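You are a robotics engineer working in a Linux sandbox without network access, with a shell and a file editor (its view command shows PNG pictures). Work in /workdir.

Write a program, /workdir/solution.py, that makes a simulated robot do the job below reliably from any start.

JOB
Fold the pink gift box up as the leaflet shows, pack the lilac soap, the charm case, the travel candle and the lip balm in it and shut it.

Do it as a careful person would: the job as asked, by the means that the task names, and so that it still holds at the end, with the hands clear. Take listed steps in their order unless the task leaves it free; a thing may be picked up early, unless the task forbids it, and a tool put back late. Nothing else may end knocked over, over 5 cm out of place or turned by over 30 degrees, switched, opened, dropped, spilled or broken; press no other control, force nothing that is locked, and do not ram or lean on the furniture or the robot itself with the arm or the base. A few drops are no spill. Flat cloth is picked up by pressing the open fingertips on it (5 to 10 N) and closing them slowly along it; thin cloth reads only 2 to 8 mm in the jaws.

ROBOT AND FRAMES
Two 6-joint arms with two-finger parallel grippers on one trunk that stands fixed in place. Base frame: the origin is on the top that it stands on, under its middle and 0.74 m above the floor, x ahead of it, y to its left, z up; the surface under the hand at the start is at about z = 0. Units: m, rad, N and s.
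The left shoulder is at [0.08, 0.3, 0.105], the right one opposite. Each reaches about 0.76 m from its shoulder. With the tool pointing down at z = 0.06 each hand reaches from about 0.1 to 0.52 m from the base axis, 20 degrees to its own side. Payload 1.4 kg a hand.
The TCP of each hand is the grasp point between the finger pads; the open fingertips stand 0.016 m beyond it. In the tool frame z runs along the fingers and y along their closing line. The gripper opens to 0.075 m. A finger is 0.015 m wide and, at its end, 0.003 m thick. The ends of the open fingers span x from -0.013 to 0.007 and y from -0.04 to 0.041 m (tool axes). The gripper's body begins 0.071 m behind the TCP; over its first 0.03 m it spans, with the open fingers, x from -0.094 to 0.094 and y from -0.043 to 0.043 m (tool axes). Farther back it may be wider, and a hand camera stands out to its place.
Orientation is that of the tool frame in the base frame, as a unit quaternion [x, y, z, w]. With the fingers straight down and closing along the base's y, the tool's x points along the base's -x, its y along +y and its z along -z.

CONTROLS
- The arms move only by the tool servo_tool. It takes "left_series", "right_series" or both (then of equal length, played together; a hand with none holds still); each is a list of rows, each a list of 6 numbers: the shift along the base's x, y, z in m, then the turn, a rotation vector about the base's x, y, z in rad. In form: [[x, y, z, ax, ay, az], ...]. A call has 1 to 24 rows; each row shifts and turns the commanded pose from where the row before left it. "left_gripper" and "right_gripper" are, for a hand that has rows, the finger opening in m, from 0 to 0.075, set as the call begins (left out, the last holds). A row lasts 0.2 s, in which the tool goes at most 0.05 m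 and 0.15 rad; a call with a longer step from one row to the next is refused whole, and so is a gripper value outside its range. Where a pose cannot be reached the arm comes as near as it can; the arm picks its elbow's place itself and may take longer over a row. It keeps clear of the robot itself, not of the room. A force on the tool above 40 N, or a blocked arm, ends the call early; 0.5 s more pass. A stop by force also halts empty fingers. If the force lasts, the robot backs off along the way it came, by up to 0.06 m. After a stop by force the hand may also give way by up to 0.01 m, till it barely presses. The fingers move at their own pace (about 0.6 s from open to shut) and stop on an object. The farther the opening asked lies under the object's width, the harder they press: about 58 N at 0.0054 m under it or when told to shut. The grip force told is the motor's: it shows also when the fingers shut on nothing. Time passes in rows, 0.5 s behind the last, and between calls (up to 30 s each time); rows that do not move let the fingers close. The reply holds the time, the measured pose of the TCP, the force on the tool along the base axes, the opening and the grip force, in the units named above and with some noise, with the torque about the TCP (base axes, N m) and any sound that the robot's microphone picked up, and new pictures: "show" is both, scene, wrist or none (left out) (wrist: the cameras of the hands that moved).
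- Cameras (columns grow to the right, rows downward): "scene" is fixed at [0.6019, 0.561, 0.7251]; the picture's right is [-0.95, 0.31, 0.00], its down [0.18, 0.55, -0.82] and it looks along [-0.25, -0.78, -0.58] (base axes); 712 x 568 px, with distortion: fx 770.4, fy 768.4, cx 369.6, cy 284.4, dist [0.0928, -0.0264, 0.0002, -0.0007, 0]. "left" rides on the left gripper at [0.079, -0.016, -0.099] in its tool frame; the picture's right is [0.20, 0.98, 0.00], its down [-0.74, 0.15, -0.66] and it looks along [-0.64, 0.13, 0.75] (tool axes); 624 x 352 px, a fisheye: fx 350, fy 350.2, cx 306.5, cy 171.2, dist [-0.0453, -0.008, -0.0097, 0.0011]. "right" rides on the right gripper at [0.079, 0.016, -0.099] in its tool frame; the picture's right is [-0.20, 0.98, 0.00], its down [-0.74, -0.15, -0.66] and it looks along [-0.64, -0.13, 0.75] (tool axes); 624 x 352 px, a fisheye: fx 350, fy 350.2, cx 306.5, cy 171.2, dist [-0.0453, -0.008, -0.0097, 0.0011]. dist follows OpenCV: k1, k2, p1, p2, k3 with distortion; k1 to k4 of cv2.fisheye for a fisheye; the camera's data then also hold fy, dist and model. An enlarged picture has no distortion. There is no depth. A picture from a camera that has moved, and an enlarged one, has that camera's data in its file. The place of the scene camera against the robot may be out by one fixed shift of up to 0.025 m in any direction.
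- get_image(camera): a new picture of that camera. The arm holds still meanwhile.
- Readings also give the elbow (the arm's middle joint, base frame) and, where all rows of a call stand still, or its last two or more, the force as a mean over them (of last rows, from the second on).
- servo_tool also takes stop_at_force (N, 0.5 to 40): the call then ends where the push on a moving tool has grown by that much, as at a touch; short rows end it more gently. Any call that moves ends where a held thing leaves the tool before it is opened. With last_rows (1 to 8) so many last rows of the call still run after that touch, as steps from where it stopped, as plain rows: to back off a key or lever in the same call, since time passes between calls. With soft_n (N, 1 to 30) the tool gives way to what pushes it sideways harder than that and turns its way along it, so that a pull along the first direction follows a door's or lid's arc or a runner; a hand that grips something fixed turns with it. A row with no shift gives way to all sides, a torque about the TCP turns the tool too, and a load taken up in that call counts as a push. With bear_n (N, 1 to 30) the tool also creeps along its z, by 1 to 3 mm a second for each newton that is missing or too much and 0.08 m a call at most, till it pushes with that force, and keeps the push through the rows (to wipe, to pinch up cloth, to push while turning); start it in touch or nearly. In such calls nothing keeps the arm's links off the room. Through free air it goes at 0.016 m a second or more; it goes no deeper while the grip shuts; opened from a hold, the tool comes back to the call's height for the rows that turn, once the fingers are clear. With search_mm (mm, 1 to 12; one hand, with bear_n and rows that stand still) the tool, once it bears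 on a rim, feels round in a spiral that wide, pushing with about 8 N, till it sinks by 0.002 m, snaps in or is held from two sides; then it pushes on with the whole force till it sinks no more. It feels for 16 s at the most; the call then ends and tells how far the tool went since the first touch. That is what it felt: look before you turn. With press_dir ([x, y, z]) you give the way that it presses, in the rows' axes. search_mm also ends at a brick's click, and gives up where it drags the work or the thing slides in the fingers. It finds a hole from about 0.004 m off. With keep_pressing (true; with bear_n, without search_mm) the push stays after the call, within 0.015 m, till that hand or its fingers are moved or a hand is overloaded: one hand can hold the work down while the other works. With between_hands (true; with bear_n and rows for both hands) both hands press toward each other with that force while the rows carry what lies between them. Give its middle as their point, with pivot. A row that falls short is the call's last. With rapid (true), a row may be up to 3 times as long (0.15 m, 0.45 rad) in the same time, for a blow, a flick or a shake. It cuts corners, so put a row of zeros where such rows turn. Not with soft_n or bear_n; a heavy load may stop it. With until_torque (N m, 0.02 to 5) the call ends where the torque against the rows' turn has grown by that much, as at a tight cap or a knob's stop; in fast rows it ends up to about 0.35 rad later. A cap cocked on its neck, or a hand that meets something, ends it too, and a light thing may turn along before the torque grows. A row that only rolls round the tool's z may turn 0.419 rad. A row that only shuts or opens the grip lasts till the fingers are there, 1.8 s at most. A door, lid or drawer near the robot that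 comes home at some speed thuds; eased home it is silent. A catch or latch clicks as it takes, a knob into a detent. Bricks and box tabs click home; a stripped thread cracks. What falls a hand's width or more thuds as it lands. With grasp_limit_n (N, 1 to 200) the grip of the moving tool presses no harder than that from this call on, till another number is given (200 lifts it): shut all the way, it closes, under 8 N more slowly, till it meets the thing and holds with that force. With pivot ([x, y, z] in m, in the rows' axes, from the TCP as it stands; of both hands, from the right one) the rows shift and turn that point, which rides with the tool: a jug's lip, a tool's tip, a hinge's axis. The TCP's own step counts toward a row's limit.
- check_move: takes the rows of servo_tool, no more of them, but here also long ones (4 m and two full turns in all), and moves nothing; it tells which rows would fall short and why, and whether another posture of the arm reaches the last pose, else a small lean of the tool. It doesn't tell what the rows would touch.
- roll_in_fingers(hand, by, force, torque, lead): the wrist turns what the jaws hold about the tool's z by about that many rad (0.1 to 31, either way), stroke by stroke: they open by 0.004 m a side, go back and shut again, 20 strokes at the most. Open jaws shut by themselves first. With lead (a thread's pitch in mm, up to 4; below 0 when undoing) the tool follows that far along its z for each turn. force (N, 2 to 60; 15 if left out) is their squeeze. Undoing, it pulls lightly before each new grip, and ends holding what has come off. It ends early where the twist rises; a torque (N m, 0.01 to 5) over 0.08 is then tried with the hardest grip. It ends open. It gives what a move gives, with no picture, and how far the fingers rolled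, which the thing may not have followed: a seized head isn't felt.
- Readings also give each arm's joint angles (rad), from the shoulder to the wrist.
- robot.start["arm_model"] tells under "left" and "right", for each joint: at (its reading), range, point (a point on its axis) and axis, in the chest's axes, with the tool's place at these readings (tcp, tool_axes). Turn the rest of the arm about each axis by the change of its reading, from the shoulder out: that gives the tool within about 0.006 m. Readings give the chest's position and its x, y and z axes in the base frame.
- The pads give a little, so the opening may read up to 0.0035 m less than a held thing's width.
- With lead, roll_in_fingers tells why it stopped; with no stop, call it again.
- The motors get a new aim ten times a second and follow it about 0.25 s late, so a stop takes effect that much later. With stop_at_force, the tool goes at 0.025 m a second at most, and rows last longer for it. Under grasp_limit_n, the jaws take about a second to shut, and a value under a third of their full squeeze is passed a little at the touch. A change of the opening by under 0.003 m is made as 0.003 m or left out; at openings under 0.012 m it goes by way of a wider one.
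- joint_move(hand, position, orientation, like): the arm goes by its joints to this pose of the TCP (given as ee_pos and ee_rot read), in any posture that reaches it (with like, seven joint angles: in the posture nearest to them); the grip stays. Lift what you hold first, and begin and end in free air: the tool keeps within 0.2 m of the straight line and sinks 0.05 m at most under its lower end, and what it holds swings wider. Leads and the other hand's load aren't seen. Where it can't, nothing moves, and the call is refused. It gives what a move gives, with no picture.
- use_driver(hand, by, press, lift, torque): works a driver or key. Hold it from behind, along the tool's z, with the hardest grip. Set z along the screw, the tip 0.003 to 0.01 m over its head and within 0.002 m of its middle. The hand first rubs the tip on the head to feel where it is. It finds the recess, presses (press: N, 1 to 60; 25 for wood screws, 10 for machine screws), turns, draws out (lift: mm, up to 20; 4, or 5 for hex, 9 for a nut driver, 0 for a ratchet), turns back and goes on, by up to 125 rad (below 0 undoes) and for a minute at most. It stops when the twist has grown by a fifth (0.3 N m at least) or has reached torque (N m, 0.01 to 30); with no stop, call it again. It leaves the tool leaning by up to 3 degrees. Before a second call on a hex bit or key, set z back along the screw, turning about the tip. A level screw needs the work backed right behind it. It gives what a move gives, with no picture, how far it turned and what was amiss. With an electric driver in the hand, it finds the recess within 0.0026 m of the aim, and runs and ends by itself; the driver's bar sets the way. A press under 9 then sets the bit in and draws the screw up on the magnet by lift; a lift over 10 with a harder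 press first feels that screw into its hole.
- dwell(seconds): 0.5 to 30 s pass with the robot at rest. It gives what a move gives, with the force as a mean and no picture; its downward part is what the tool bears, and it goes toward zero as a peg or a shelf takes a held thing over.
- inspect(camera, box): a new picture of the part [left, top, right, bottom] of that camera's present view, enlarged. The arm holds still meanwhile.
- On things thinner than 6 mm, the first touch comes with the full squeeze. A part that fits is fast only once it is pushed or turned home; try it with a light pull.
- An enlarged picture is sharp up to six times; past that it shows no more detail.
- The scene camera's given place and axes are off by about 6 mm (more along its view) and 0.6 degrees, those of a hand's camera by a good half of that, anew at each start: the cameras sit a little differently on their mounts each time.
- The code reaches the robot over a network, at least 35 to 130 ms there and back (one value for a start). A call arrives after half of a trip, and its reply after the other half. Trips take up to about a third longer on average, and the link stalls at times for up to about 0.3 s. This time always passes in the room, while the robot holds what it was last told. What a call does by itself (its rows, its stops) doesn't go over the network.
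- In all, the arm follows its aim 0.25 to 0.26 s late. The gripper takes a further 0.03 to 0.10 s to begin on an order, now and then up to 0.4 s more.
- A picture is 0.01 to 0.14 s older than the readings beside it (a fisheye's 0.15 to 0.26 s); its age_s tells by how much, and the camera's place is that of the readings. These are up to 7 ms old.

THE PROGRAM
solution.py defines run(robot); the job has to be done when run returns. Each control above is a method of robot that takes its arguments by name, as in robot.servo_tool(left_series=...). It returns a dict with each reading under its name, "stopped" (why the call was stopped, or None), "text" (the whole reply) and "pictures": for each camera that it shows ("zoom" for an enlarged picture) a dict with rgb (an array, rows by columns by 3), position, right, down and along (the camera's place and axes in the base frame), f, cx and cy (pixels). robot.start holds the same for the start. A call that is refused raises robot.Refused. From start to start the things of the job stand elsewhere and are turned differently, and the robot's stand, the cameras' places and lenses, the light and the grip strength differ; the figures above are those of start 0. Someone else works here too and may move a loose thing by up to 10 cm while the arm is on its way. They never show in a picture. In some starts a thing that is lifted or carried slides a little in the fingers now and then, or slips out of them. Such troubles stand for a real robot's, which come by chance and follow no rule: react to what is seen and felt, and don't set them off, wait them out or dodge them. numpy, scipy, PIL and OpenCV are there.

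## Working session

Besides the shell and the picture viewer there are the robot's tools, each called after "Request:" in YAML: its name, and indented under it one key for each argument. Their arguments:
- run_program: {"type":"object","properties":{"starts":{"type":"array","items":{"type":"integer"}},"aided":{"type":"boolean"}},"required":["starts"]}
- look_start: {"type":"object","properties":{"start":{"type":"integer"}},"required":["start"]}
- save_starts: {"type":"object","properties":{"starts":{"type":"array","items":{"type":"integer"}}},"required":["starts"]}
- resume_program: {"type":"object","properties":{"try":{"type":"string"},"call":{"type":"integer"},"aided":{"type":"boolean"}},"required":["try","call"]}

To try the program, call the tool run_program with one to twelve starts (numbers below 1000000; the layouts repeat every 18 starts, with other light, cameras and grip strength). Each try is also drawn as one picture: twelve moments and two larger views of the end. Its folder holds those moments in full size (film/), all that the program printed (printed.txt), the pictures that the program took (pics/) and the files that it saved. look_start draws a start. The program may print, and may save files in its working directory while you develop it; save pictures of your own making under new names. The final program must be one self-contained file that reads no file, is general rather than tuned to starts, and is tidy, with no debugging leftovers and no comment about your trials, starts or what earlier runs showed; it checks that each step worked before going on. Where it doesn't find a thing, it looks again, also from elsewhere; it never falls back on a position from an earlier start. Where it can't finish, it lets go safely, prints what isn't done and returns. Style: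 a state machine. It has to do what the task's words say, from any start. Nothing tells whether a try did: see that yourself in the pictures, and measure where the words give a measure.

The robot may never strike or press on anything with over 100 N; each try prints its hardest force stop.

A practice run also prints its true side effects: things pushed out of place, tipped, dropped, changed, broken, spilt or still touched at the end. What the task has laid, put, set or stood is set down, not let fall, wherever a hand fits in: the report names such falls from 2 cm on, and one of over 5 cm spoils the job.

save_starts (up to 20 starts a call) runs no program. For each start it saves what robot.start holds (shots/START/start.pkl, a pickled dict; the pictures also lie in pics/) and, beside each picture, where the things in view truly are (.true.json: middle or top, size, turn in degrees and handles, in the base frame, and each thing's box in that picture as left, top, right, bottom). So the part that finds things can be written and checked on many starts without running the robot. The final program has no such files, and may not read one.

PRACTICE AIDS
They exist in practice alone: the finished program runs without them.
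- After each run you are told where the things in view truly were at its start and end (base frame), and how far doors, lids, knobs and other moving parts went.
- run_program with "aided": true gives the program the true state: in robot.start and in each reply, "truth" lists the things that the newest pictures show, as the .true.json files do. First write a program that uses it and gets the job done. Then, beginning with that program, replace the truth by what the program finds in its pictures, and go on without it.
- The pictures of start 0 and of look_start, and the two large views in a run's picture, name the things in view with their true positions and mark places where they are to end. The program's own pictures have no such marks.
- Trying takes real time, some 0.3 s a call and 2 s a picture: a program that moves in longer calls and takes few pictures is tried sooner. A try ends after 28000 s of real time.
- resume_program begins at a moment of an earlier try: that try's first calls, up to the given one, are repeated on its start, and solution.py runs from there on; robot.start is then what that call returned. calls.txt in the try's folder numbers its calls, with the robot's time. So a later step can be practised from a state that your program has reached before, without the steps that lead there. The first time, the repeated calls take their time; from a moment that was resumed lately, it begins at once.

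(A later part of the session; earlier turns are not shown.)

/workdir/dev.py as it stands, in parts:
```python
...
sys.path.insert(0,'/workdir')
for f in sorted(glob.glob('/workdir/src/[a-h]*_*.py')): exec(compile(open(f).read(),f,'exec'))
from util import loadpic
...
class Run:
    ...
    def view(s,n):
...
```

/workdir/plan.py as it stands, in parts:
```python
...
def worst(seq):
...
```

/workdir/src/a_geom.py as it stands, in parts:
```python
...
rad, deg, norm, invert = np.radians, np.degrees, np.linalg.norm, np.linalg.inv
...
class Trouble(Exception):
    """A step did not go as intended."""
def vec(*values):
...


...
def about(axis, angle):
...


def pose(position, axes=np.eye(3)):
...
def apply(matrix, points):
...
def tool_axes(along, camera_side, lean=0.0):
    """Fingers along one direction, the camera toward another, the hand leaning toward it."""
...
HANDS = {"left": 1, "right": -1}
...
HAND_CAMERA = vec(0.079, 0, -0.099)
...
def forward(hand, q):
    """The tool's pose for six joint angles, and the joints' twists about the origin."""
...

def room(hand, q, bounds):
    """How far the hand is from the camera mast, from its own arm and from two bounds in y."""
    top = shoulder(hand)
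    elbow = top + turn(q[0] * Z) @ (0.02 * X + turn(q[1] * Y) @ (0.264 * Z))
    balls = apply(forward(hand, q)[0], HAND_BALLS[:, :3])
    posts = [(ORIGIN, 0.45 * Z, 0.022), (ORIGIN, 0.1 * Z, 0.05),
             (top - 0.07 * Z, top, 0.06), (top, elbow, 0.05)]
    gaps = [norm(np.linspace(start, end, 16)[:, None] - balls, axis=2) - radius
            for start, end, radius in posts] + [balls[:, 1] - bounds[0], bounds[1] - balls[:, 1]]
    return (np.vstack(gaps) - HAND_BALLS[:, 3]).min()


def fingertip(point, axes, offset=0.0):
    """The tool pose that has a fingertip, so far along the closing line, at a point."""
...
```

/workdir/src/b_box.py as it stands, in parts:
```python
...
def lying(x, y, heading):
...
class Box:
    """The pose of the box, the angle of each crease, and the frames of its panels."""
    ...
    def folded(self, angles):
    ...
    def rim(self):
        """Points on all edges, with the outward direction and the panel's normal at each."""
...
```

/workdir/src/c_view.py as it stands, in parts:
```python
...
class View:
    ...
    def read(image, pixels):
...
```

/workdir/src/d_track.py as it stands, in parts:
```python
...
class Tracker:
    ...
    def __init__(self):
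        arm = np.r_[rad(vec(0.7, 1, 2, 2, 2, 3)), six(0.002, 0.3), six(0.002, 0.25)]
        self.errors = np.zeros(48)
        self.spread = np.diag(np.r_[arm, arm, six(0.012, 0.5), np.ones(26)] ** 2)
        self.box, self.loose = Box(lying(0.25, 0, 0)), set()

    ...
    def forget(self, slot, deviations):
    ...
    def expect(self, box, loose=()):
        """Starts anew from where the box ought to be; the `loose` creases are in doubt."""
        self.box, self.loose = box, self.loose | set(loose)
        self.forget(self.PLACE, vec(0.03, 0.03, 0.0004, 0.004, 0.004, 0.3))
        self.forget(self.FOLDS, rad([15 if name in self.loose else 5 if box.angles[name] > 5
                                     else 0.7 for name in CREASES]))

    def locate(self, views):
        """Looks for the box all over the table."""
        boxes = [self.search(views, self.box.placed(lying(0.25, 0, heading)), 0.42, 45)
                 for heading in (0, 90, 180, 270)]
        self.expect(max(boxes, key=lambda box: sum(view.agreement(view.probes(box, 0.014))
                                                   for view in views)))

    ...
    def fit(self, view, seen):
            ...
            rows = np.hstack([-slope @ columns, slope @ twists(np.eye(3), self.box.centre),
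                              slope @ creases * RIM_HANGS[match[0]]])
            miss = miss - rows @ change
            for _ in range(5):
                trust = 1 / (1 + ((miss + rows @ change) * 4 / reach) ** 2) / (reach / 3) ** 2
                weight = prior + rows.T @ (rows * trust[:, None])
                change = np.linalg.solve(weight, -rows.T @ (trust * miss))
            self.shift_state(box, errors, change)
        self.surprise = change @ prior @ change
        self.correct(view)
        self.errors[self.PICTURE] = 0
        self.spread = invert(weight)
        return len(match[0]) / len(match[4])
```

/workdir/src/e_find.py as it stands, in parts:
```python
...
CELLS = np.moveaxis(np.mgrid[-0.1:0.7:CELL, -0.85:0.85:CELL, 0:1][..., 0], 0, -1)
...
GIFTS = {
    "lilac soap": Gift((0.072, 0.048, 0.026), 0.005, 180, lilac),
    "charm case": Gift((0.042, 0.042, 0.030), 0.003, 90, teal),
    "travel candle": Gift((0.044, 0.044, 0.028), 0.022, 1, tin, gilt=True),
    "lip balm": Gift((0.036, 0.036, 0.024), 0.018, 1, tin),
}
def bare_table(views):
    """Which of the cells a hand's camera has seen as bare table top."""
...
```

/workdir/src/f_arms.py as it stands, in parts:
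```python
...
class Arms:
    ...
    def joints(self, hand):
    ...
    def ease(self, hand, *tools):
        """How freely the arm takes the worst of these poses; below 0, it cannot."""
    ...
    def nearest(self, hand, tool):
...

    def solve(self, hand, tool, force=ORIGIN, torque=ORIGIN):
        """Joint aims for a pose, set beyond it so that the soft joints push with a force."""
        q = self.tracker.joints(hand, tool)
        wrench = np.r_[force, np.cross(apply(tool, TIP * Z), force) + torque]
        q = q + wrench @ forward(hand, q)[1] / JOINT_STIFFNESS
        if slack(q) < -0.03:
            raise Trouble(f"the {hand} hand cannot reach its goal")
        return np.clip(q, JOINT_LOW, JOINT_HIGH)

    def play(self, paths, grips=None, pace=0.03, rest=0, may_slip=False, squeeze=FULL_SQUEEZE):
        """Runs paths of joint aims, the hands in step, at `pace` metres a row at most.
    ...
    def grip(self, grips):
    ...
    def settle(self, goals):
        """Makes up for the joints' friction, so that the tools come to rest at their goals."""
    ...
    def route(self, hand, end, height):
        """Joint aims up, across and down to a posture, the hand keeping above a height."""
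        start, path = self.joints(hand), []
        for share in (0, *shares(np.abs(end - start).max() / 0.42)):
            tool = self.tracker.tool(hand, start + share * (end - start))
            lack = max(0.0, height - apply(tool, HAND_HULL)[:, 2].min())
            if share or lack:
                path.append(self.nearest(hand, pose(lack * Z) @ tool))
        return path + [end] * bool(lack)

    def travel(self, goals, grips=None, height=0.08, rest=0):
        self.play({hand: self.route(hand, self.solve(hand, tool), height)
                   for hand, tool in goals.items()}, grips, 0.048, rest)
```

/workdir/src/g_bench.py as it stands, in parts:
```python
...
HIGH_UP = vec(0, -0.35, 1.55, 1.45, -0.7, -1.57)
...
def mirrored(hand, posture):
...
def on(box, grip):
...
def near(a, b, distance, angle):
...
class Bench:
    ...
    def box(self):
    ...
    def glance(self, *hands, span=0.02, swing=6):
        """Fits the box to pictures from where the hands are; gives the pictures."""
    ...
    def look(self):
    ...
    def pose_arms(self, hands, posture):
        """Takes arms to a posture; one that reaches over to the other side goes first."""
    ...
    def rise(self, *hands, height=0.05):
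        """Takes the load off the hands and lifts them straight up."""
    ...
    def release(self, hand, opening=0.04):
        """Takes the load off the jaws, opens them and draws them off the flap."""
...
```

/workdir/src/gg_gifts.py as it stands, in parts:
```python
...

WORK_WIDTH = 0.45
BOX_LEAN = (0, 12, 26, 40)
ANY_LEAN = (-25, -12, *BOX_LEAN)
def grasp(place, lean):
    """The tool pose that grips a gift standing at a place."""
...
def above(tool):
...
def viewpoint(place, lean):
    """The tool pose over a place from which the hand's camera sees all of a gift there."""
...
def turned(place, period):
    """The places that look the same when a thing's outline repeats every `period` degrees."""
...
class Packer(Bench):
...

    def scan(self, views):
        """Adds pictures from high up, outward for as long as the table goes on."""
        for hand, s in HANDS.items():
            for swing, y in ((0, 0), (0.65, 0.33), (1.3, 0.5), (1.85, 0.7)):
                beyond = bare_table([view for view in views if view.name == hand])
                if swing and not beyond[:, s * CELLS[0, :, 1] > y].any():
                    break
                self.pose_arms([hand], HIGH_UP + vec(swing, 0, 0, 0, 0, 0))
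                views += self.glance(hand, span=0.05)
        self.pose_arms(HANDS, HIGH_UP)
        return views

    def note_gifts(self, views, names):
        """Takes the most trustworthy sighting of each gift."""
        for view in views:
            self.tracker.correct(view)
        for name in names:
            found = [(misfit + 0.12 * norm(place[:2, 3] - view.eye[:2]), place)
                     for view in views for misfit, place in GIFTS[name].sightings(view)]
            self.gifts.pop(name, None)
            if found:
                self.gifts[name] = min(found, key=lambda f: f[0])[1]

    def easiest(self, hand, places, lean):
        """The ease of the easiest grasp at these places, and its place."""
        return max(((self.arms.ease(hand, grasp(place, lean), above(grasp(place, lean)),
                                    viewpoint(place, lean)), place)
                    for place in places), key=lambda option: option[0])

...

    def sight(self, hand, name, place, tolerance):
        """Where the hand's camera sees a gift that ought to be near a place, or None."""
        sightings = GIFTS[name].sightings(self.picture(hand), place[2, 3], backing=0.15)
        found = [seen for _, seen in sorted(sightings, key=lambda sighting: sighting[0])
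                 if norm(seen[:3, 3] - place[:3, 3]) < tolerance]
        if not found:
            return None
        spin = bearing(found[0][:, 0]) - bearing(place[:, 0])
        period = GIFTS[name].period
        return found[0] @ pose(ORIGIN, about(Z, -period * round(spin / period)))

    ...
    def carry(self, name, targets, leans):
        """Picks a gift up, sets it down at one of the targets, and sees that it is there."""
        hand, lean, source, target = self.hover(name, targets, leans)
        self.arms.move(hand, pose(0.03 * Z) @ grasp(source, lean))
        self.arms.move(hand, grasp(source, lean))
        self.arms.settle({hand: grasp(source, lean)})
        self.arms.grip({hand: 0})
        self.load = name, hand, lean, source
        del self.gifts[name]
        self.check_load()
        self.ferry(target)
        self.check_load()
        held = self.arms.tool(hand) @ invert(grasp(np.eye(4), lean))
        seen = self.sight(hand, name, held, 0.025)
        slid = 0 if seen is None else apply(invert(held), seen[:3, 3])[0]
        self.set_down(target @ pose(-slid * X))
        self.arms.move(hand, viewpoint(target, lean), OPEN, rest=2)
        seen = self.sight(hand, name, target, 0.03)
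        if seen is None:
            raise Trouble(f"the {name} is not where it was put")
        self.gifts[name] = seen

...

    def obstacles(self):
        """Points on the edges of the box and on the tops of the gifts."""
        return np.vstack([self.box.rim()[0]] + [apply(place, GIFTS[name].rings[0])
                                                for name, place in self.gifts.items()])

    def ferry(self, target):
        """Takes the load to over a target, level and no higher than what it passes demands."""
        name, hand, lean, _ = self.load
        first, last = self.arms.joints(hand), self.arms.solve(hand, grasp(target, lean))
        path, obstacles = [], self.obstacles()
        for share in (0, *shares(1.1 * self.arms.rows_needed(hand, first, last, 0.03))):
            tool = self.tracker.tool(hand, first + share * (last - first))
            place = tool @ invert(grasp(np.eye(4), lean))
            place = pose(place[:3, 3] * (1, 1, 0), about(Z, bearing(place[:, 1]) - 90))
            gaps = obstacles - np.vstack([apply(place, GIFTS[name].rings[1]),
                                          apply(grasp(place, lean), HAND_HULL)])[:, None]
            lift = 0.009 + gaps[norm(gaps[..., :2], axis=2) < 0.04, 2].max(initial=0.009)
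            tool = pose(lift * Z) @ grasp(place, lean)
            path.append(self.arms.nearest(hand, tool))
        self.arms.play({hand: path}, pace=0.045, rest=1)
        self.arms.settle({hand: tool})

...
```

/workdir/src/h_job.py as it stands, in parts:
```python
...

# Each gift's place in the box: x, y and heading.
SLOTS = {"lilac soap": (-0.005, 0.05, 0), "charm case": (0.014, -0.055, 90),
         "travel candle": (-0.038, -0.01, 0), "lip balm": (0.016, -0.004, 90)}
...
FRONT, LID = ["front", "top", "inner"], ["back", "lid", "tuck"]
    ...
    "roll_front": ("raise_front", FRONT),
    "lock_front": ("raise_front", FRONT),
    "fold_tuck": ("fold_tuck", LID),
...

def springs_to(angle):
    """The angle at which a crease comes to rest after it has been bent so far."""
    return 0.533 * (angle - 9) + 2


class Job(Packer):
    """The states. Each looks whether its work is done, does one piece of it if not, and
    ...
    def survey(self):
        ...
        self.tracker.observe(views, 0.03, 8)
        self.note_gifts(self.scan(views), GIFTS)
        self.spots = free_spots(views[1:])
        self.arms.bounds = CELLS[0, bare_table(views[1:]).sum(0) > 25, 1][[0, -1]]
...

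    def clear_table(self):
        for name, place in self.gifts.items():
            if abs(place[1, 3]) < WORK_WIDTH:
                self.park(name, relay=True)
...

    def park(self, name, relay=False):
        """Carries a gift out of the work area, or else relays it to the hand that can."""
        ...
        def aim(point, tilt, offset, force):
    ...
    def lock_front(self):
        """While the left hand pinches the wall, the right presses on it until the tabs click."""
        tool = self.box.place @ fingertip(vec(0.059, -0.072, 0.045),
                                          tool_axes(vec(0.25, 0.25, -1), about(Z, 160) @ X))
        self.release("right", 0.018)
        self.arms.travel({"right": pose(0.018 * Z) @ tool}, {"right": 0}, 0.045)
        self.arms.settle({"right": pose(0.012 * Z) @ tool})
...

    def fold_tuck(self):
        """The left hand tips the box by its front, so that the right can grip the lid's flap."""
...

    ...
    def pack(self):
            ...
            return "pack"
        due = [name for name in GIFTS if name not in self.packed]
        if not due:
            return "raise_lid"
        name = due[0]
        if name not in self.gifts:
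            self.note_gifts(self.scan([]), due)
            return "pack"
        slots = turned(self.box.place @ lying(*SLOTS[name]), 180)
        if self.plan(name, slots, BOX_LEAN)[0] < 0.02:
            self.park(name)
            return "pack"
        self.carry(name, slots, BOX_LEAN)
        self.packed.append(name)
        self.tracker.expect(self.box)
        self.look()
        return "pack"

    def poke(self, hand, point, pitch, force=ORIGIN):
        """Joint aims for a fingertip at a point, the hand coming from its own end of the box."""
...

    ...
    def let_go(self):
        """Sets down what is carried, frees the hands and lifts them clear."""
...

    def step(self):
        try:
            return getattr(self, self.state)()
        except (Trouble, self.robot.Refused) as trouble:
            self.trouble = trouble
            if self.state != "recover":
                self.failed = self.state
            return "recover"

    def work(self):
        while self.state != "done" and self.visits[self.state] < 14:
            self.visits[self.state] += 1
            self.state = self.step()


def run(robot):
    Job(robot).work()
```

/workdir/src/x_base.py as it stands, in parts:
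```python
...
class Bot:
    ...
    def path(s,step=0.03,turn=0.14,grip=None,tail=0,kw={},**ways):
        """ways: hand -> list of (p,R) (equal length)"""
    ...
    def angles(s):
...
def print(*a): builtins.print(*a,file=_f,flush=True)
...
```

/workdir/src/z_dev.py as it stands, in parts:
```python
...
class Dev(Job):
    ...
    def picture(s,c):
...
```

View /workdir/tmp/a.png

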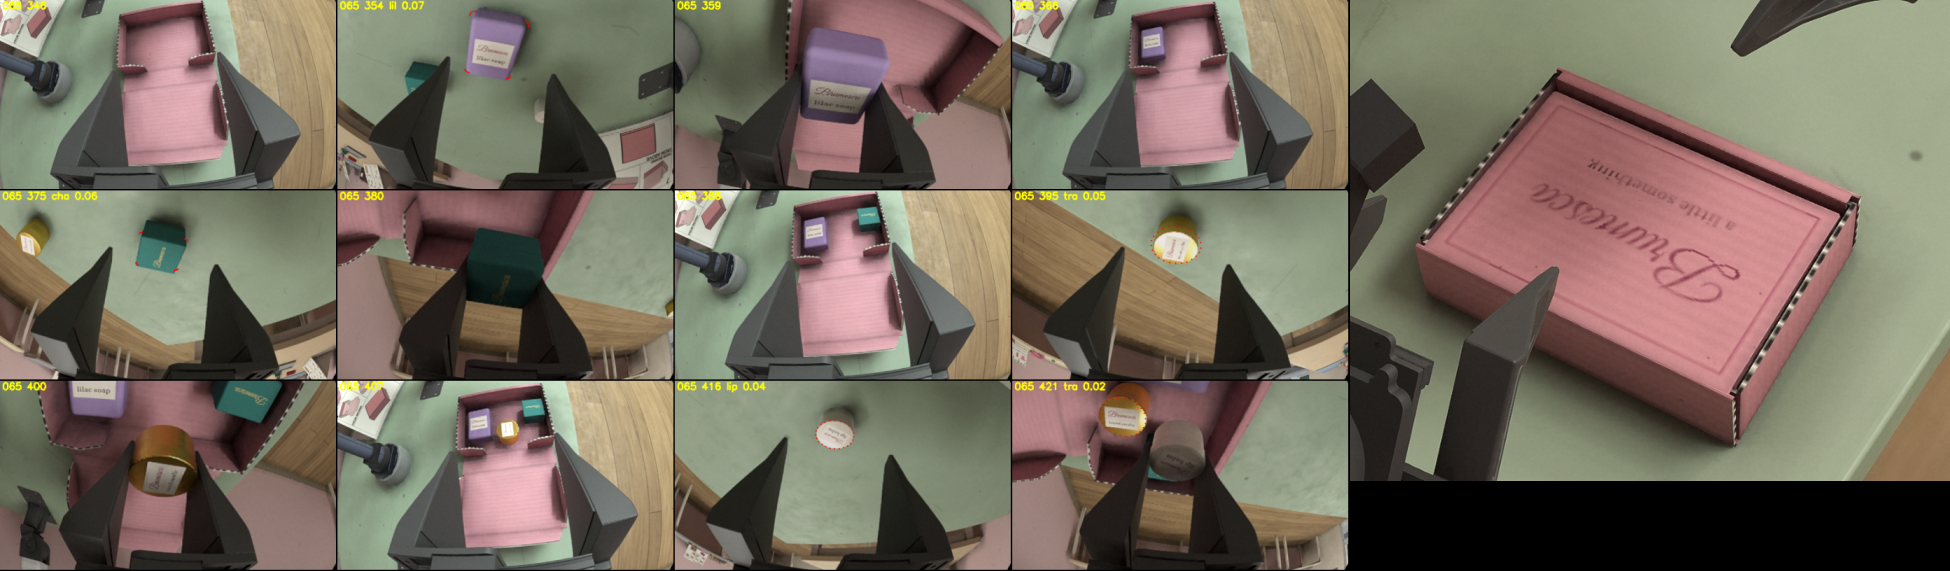

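```bash
cd /workdir && python3 - <<'EOF'
def edit(f,*pairs):
    p='/workdir/src/'+f; s=open(p).read()
    for a,b in zip(pairs[::2],pairs[1::2]):
        if isinstance(a,tuple): i=s.index(a[0]); j=s.index(a[1],i) if a[1] else len(s); s=s[:i]+b+s[j:]
        else: assert s.count(a)==1,(f,a,s.count(a)); s=s.replace(a,b)
    open(p,'w').write(s)
import inspect
open('/workdir/ed.py','w').write('''def edit(f,*pairs):
    p='/workdir/src/'+f; s=open(p).read()
    for a,b in zip(pairs[::2],pairs[1::2]):
        if isinstance(a,tuple): i=s.index(a[0]); j=s.index(a[1],i) if a[1] else len(s); s=s[:i]+b+s[j:]
        else: assert s.count(a)==1,(f,a,s.count(a)); s=s.replace(a,b)
    open(p,'w').write(s)
''')
edit('d_track.py','self.box, self.loose = Box(lying(0.25, 0, 0)), set()','self.box, self.loose, self.locked = Box(lying(0.25, 0, 0)), set(), {}',
('        self.box, self.loose = box, self.loose | set(loose)','    def locate'),'''        self.box, self.loose = box.folded(self.locked), self.loose | set(loose)
        self.forget(self.PLACE, vec(0.03, 0.03, 0.0004, 0.004, 0.004, 0.3))
        self.forget(self.FOLDS, rad([
            15 if name in self.loose else 5 if angle > 5 and name not in self.locked else 0.7
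            for name, angle in box.angles.items()]))

''','        self.surprise = change @ prior @ change\n','')
edit('a_geom.py','def room(hand, q, bounds):','def room(hand, q, bounds=(-1, 1)):')
edit('f_arms.py','''    def solve(self''','''    def passing(self, hand, tool):
        """Joint aims for a pose on the way, moved ahead if the mast or the own arm is too near."""
        for way in (0, 0.015, 0.03, 0.05, 0.08):
            q = self.nearest(hand, pose(way * X) @ tool)
            if room(hand, q) > 0.012:
                break
        return q

    def solve(self''',
('            if share or lack:\n','    def travel'),'''            if 0 < share < 1:
                path.append(self.passing(hand, pose(lack * Z) @ tool))
            elif lack:
                path.append(self.nearest(hand, pose(lack * Z) @ tool))
        return path + [end]

''')
edit('gg_gifts.py',('    def scan(self','    def note_gifts'),'''    def scan(self, posture):
        """Pictures from high up, the arms swinging outward for as long as the table goes on."""
        views = []
        for hand, s in HANDS.items():
            self.pose_arms(HANDS, HIGH_UP)
            for swing, y in ((0, 0), (0.65, 0.33), (1.3, 0.5), (1.85, 0.7)):
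                beyond = bare_table([view for view in views if view.name == hand])
                if swing and not beyond[:, s * CELLS[0, :, 1] > y].any():
                    break
                self.pose_arms([hand], posture + vec(swing, 0, 0, 0, 0, 0))
                views += self.glance(hand, span=0.05)
        self.pose_arms(HANDS, HIGH_UP)
        return views

    def seek(self, names):
        """Looks for these gifts from one posture after another until they are found."""
        for posture in SEARCH:
            missing = [name for name in names if name not in self.gifts]
            if missing:
                self.note_gifts(self.scan(posture) + [self.picture("scene")], missing)
        for name in names:
            if name not in self.gifts:
                raise Trouble(f"the {name} is not to be seen")

''','WORK_WIDTH = 0.45\n','''SEARCH = [HIGH_UP, vec(-0.5, -0.3, 1.7, 1.45, 0, 0), vec(-0.3, -0.35, 1.55, 1.45, 0.4, 1.3)]
WORK_WIDTH = 0.45
''',
('    def easiest(self','    def sight('),'''    def easiest(self, hand, places, lean, limits):
        """The ease of the easiest grasp at these places, each with its limit, and its place."""
        return max(((min(limit, self.arms.ease(hand, grasp(place, lean), above(grasp(place, lean)),
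                                               viewpoint(place, lean))), place)
                    for place, limit in zip(places, limits)), key=lambda option: option[0])

    def finger_room(self, name, place):
        """How far the fingers are from other things as they come down on a gift."""
        half = (GIFTS[name].width + JAW_PLAY) / 2
        fingers = apply(place, np.array([(x, y, 0) for x in (-0.02, 0) for y in (-half, half)]))
        things = self.obstacles(name)
        return norm((things[things[:, 2] > 0.012] - fingers[:, None])[..., :2], axis=2).min(initial=1)

    def plan(self, name, targets, leans):
        """The easiest way to take a gift to one of the targets: ease, hand, lean, from, to."""
        sources, plans = turned(self.gifts[name], GIFTS[name].period), []
        limits = [0.02 + 8 * self.finger_room(name, place) for place in sources]
        for hand in HANDS:
            for lean in leans:
                first, source = self.easiest(hand, sources, lean, limits)
                second, target = self.easiest(hand, targets, lean, np.ones(len(targets)))
                merit = min(first, second, 0.25 - 0.001 * abs(lean - 12)) + 0.01 * first
                plans.append((merit, hand, lean, source, target))
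        return max(plans, key=lambda plan: plan[0])

''','BOX_LEAN = (0','JAW_PLAY = 0.024\nBOX_LEAN = (0',
'pose(0.03 * Z) @ grasp(source, lean))','pose(0.045 * Z) @ grasp(source, lean), GIFTS[name].width + JAW_PLAY)',
('    def obstacles(self','    def ferry'),'''    def obstacles(self, name):
        """Points on the edges of the box and on the tops of all other gifts."""
        return np.vstack([self.box.rim()[0]] + [apply(place, GIFTS[other].rings[0])
                                                for other, place in self.gifts.items()
                                                if other != name])

''','self.obstacles()','self.obstacles(name)',
'path.append(self.arms.nearest(hand, tool))','path.append((self.arms.passing if 0 < share < 1 else self.arms.nearest)(hand, tool))')
edit('h_job.py','''        self.note_gifts(self.scan(views), GIFTS)
''','''        views += self.scan(HIGH_UP)
        self.note_gifts(views, GIFTS)
''','''    def clear_table(self):
''','''    def clear_table(self):
        self.seek(GIFTS)
''',
('        due = [name for name in GIFTS if name not in self.packed]','    def poke'),'''        due = [name for name in GIFTS if name not in self.packed]
        if not due:
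            return "raise_lid"
        name = due[0]
        self.seek([name])
        slot = self.box.place @ lying(*SLOTS[name])
        if any(near(self.gifts[name], place, 0.012, 16) for place in turned(slot, GIFTS[name].period)):
            self.packed.append(name)
        elif self.plan(name, turned(slot, 180), BOX_LEAN)[0] < 0.02:
            self.park(name)
        else:
            self.carry(name, turned(slot, 180), BOX_LEAN)
            self.tracker.expect(self.box)
            self.look()
        return "pack"

''',
('        self.release("right", 0.018)\n        self.arms.travel({"right": pose(0.018','    def fold_tuck'),'''        if "right" in self.grips:
            self.release("right", 0.024)
        self.arms.travel({"right": pose(0.018 * Z) @ self.box.place @ spot}, {"right": 0}, 0.045, 1)
        self.tracker.expect(self.box.folded({**LOCKED, "front": 90, "top": 68, "inner": 112}))
        self.glance("right")
        tool, way = self.box.place @ spot, 0.12 * self.box.place[:3, 0] - Z
        self.arms.settle({"right": pose(0.012 * Z) @ tool})
        for force in (3, 12, 20, 25, 28, 31):
            self.arms.play({"right": [self.arms.solve("right", tool, force * way)]}, pace=0.012, rest=1)
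            if self.arms.clicks and force > 20:
                self.arms.play({"left": [self.arms.joints("left")]}, {"left": 0.02}, rest=3)
                break
        self.arms.play({"right": [self.arms.solve("right", tool)]}, may_slip=True)
        self.rise("right")
        if not self.arms.clicks and self.visits["lock_front"] % 3:
            self.arms.grip({"left": 0})
            self.arms.play({"left": [self.arms.aim["left"]]}, {"left": 0}, may_slip=True, squeeze=8)
            return "lock_front"
        self.release("left", 0.03)
        self.tracker.expect(self.box.folded(LOCKED), ["front"])
        self.look()
        return "check_front"

    def check_front(self):
        if self.box.angles["front"] < 78:
            return "raise_front"
        self.tracker.locked = {**LOCKED, "front": 89.3}
        return "fold_tuck"

''','''        tool = self.box.place @ fingertip(vec(0.059, -0.072, 0.045),
                                          tool_axes(vec(0.25, 0.25, -1), about(Z, 160) @ X))
''','''        spot = fingertip(vec(0.0605, -0.072, 0.045), tool_axes(vec(0.25, 0.25, -1), about(Z, 160) @ X))
''','''    "lock_front": ("raise_front", FRONT),''','''    "lock_front": ("check_front", ["front"]),''',
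"# Each gift's place in the box",'''# The angles that the locked front wall holds.
LOCKED = {"top": 86, "inner": 94, "side+": 89.5, "side-": 89.5, "front ear+": 90, "front ear-": 90}

# Each gift's place in the box''',
('    def step(self)',None),'''    def step(self):
        try:
            return getattr(self, self.state)()
        except (Trouble, self.robot.Refused) as trouble:
            self.trouble = trouble
            if self.state != "recover":
                self.failed = self.state
            return "recover"

    def give_up(self):
        state = self.failed if self.state == "recover" else self.state
        missing = ", ".join(name for name in GIFTS if name not in self.packed) or "none"
        print(f"Not done: the box is not shut. Stopped at '{state.replace('_', ' ')}' "
              f"({self.trouble or 'no progress'}). Gifts not packed: {missing}.")
        for _ in range(3):
            try:
                return self.let_go()
            except (Trouble, self.robot.Refused):
                continue

    def work(self):
        while self.state != "done":
            self.visits[self.state] += 1
            if self.visits[self.state] > PATIENCE.get(self.state, 12):
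                return self.give_up()
            self.state = self.step()


def run(robot):
    Job(robot).work()
''','''

def springs_to''','''
# How often a state may be entered, where that is not twelve times.
PATIENCE = {"clear_table": 20, "overhang": 16, "pack": 28}


def springs_to''')
EOF
sed -i 's/^        s.byn=/        s.files=s.files[len(s.files)-sum(e[1] in("get_image","inspect") for e in s.L["log"]):]\n        s.byn=/' dev.py
./mkdev && for i in 5 10 12 8; do echo L$i; python3 dry.py $i 0.42 q | cut -c1-200; done; python3 - <<'EOF'
exec(open('/workdir/plan.py').read())
for P in SEARCH:
    for sw in (0,.65,1.3,1.85):
        T=forward('left',P+vec(sw,0,0,0,0,0))[0]; c=apply(T,HAND_CAMERA); a=T[:3,:3]@vec(-.64,.13,.75)
        print(T[:3,3].round(2),c.round(2),(c-a*c[2]/a[2])[:2].round(2),worst([{'left':T,'right':forward('right',mirrored('right',HIGH_UP))[0]}]))
EOF
```

```text
L5
== END done 343 t735 (322,240,2) h26 
L10
   warn ['pack', 'look', 'pose_arms'] {('tight', 'right'): array([ 1.16,  0.66,  0.94,  1.52,  0.04, -0.37])}
== END done 347 t755 (210,-174,2) h-16 
L12
== END done 332 t706 (247,280,2) h26 
L8
== END done 335 t726 (298,-316,2) h4 
[0.28 0.16 0.35] [0.22 0.16 0.46] [0.39 0.17] (0.09, 0.156, ('body', 'upper'))
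[0.32 0.32 0.35] [0.27 0.29 0.46] [0.4  0.39] (0.09, 0.156, ('body', 'upper'))
[0.25 0.47 0.35] [0.23 0.42 0.46] [0.28 0.58] (0.09, 0.156, ('body', 'upper'))
[0.14 0.55 0.35] [0.15 0.49 0.46] [0.1  0.65] (0.09, 0.156, ('body', 'upper'))
[0.24 0.2  0.22] [0.14 0.25 0.29] [0.57 0.1 ] (0.09, 0.057, ('cam', 'upper'))
[0.26 0.33 0.22] [0.15 0.31 0.29] [0.58 0.45] (0.09, 0.057, ('cam', 'upper'))
[0.2  0.44 0.22] [0.13 0.37 0.29] [0.39 0.74] (0.09, 0.057, ('cam', 'upper'))
[0.1  0.5  0.22] [0.08 0.39 0.29] [0.11 0.84] (0.09, 0.057, ('cam', 'upper'))
[0.31 0.33 0.31] [0.24 0.39 0.4 ] [0.6  0.12] (0.09, 0.151, ('body', 'upper'))
[0.24 0.47 0.31] [0.15 0.48 0.4 ] [0.6  0.48] (0.09, 0.151, ('body', 'upper'))
[0.09 0.55 0.31] [0.03 0.5  0.4 ] [0.38 0.77] (0.09, 0.151, ('body', 'upper'))
[-0.04  0.53  0.31] [-0.07  0.45  0.4 ] [0.08 0.87] (0.09, 0.151, ('body', 'upper'))
```

```bash
cd /workdir && ls && wc -l src/*.py
```

```text
__pycache__
dev.py
dry.py
ed.py
exp
guard.py
kin0.py
lg.py
mk
mkdev
old
out
pics
plan.py
rel.py
runs
shots
show.py
solution.py
src
start0
tab.py
tmp
util.py
  157 src/a_geom.py
  143 src/b_box.py
  140 src/c_view.py
  144 src/d_track.py
  105 src/e_find.py
  135 src/f_arms.py
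  190 src/g_bench.py
  184 src/gg_gifts.py
  528 src/h_job.py
  121 src/x_base.py
   30 src/y_truth.py
   69 src/z_dev.py
 1946 total
```

```bash
cd /workdir && cat src/gg_gifts.py
```

```text
# ---------------------------------------------------------------- handling the gifts

SEARCH = [HIGH_UP, vec(-0.5, -0.3, 1.7, 1.45, 0, 0), vec(-0.3, -0.35, 1.55, 1.45, 0.4, 1.3)]
WORK_WIDTH = 0.45
JAW_PLAY = 0.024
BOX_LEAN = (0, 12, 26, 40)
ANY_LEAN = (-25, -12, *BOX_LEAN)


def grasp(place, lean):
    """The tool pose that grips a gift standing at a place."""
    return place @ fingertip(vec(-0.0001 * lean, 0, 0.008), tool_axes(-Z, X, lean))


def above(tool):
    return pose(0.055 * Z) @ tool


def viewpoint(place, lean):
    """The tool pose over a place from which the hand's camera sees all of a gift there."""
    return pose((0.015 + 0.001 * lean) * place[:3, 0]) @ above(grasp(place, lean))


def turned(place, period):
    """The places that look the same when a thing's outline repeats every `period` degrees."""
    return [place @ pose(ORIGIN, about(Z, a)) for a in range(0, 360, max(period, 30))]


class Packer(Bench):
    """Finding the gifts and carrying them."""

    def __init__(self, robot):
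        super().__init__(robot)
        self.gifts, self.spots, self.load = {}, [], None

    def scan(self, posture):
        """Pictures from high up, the arms swinging outward for as long as the table goes on."""
        views = []
        for hand, s in HANDS.items():
            self.pose_arms(HANDS, HIGH_UP)
            for swing, y in ((0, 0), (0.65, 0.33), (1.3, 0.5), (1.85, 0.7)):
                beyond = bare_table([view for view in views if view.name == hand])
                if swing and not beyond[:, s * CELLS[0, :, 1] > y].any():
                    break
                self.pose_arms([hand], posture + vec(swing, 0, 0, 0, 0, 0))
                views += self.glance(hand, span=0.05)
        self.pose_arms(HANDS, HIGH_UP)
        return views

    def seek(self, names):
        """Looks for these gifts from one posture after another until they are found."""
        for posture in SEARCH:
            missing = [name for name in names if name not in self.gifts]
            if missing:
                self.note_gifts(self.scan(posture) + [self.picture("scene")], missing)
        for name in names:
            if name not in self.gifts:
                raise Trouble(f"the {name} is not to be seen")

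    def note_gifts(self, views, names):
        """Takes the most trustworthy sighting of each gift."""
        for view in views:
            self.tracker.correct(view)
        for name in names:
            found = [(misfit + 0.12 * norm(place[:2, 3] - view.eye[:2]), place)
                     for view in views for misfit, place in GIFTS[name].sightings(view)]
            self.gifts.pop(name, None)
            if found:
                self.gifts[name] = min(found, key=lambda f: f[0])[1]

    def easiest(self, hand, places, lean, limits):
        """The ease of the easiest grasp at these places, each with its limit, and its place."""
        return max(((min(limit, self.arms.ease(hand, grasp(place, lean), above(grasp(place, lean)),
                                               viewpoint(place, lean))), place)
                    for place, limit in zip(places, limits)), key=lambda option: option[0])

    def finger_room(self, name, place):
        """How far the fingers are from other things as they come down on a gift."""
        half = (GIFTS[name].width + JAW_PLAY) / 2
        fingers = apply(place, np.array([(x, y, 0) for x in (-0.02, 0) for y in (-half, half)]))
        things = self.obstacles(name)
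        return norm((things[things[:, 2] > 0.012] - fingers[:, None])[..., :2], axis=2).min(initial=1)

    def plan(self, name, targets, leans):
        """The easiest way to take a gift to one of the targets: ease, hand, lean, from, to."""
        sources, plans = turned(self.gifts[name], GIFTS[name].period), []
        limits = [0.02 + 8 * self.finger_room(name, place) for place in sources]
        for hand in HANDS:
            for lean in leans:
                first, source = self.easiest(hand, sources, lean, limits)
                second, target = self.easiest(hand, targets, lean, np.ones(len(targets)))
                merit = min(first, second, 0.25 - 0.001 * abs(lean - 12)) + 0.01 * first
                plans.append((merit, hand, lean, source, target))
        return max(plans, key=lambda plan: plan[0])

    def sight(self, hand, name, place, tolerance):
        """Where the hand's camera sees a gift that ought to be near a place, or None."""
        sightings = GIFTS[name].sightings(self.picture(hand), place[2, 3], backing=0.15)
        found = [seen for _, seen in sorted(sightings, key=lambda sighting: sighting[0])
                 if norm(seen[:3, 3] - place[:3, 3]) < tolerance]
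        if not found:
            return None
        spin = bearing(found[0][:, 0]) - bearing(place[:, 0])
        period = GIFTS[name].period
        return found[0] @ pose(ORIGIN, about(Z, -period * round(spin / period)))

    def hover(self, name, targets, leans):
        """Brings a hand over a gift, looking again until the gift is right under it."""
        for _ in range(4):
            merit, hand, lean, source, target = self.plan(name, targets, leans)
            if merit < 0:
                raise Trouble(f"the {name} is out of reach")
            self.make_way(hand)
            self.arms.travel({hand: viewpoint(source, lean)}, {hand: OPEN}, self.clearance(), 1)
            seen = self.sight(hand, name, source, 0.13)
            if seen is None:
                break
            self.gifts[name] = seen
            if near(seen, source, 0.022, 15):
                return hand, lean, seen, target
        del self.gifts[name]
        raise Trouble(f"the {name} is not where it was seen")

    def carry(self, name, targets, leans):
        """Picks a gift up, sets it down at one of the targets, and sees that it is there."""
        hand, lean, source, target = self.hover(name, targets, leans)
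        self.arms.move(hand, pose(0.045 * Z) @ grasp(source, lean), GIFTS[name].width + JAW_PLAY)
        self.arms.move(hand, grasp(source, lean))
        self.arms.settle({hand: grasp(source, lean)})
        self.arms.grip({hand: 0})
        self.load = name, hand, lean, source
        del self.gifts[name]
        self.check_load()
        self.ferry(target)
        self.check_load()
        held = self.arms.tool(hand) @ invert(grasp(np.eye(4), lean))
        seen = self.sight(hand, name, held, 0.025)
        slid = 0 if seen is None else apply(invert(held), seen[:3, 3])[0]
        self.set_down(target @ pose(-slid * X))
        self.arms.move(hand, viewpoint(target, lean), OPEN, rest=2)
        seen = self.sight(hand, name, target, 0.03)
        if seen is None:
            raise Trouble(f"the {name} is not where it was put")
        self.gifts[name] = seen

    def check_load(self):
        name, hand, *_ = self.load
        if abs(self.arms.width(hand) - GIFTS[name].width) > 0.007:
            raise Trouble(f"the {name} is not held square")

    def obstacles(self, name):
        """Points on the edges of the box and on the tops of all other gifts."""
        return np.vstack([self.box.rim()[0]] + [apply(place, GIFTS[other].rings[0])
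                                                for other, place in self.gifts.items()
                                                if other != name])

    def ferry(self, target):
        """Takes the load to over a target, level and no higher than what it passes demands."""
        name, hand, lean, _ = self.load
        first, last = self.arms.joints(hand), self.arms.solve(hand, grasp(target, lean))
        path, obstacles = [], self.obstacles(name)
        for share in (0, *shares(1.1 * self.arms.rows_needed(hand, first, last, 0.03))):
            tool = self.tracker.tool(hand, first + share * (last - first))
            place = tool @ invert(grasp(np.eye(4), lean))
            place = pose(place[:3, 3] * (1, 1, 0), about(Z, bearing(place[:, 1]) - 90))
            gaps = obstacles - np.vstack([apply(place, GIFTS[name].rings[1]),
                                          apply(grasp(place, lean), HAND_HULL)])[:, None]
            lift = 0.009 + gaps[norm(gaps[..., :2], axis=2) < 0.04, 2].max(initial=0.009)
            tool = pose(lift * Z) @ grasp(place, lean)
            path.append((self.arms.passing if 0 < share < 1 else self.arms.nearest)(hand, tool))
        self.arms.play({hand: path}, pace=0.045, rest=1)
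        self.arms.settle({hand: tool})

    def set_down(self, place):
        _, hand, lean, _ = self.load
        tool = grasp(place, lean)
        over = pose((self.arms.tool(hand) - tool)[2, 3] * Z) @ tool
        self.arms.play({hand: [self.arms.solve(hand, over), self.arms.solve(hand, tool),
                               self.arms.solve(hand, tool, -1.5 * Z)]}, pace=0.015)
        self.arms.grip({hand: min(OPEN, self.arms.width(hand) + 0.009)})
        self.load = None
        self.rise(hand, height=0.055)
```

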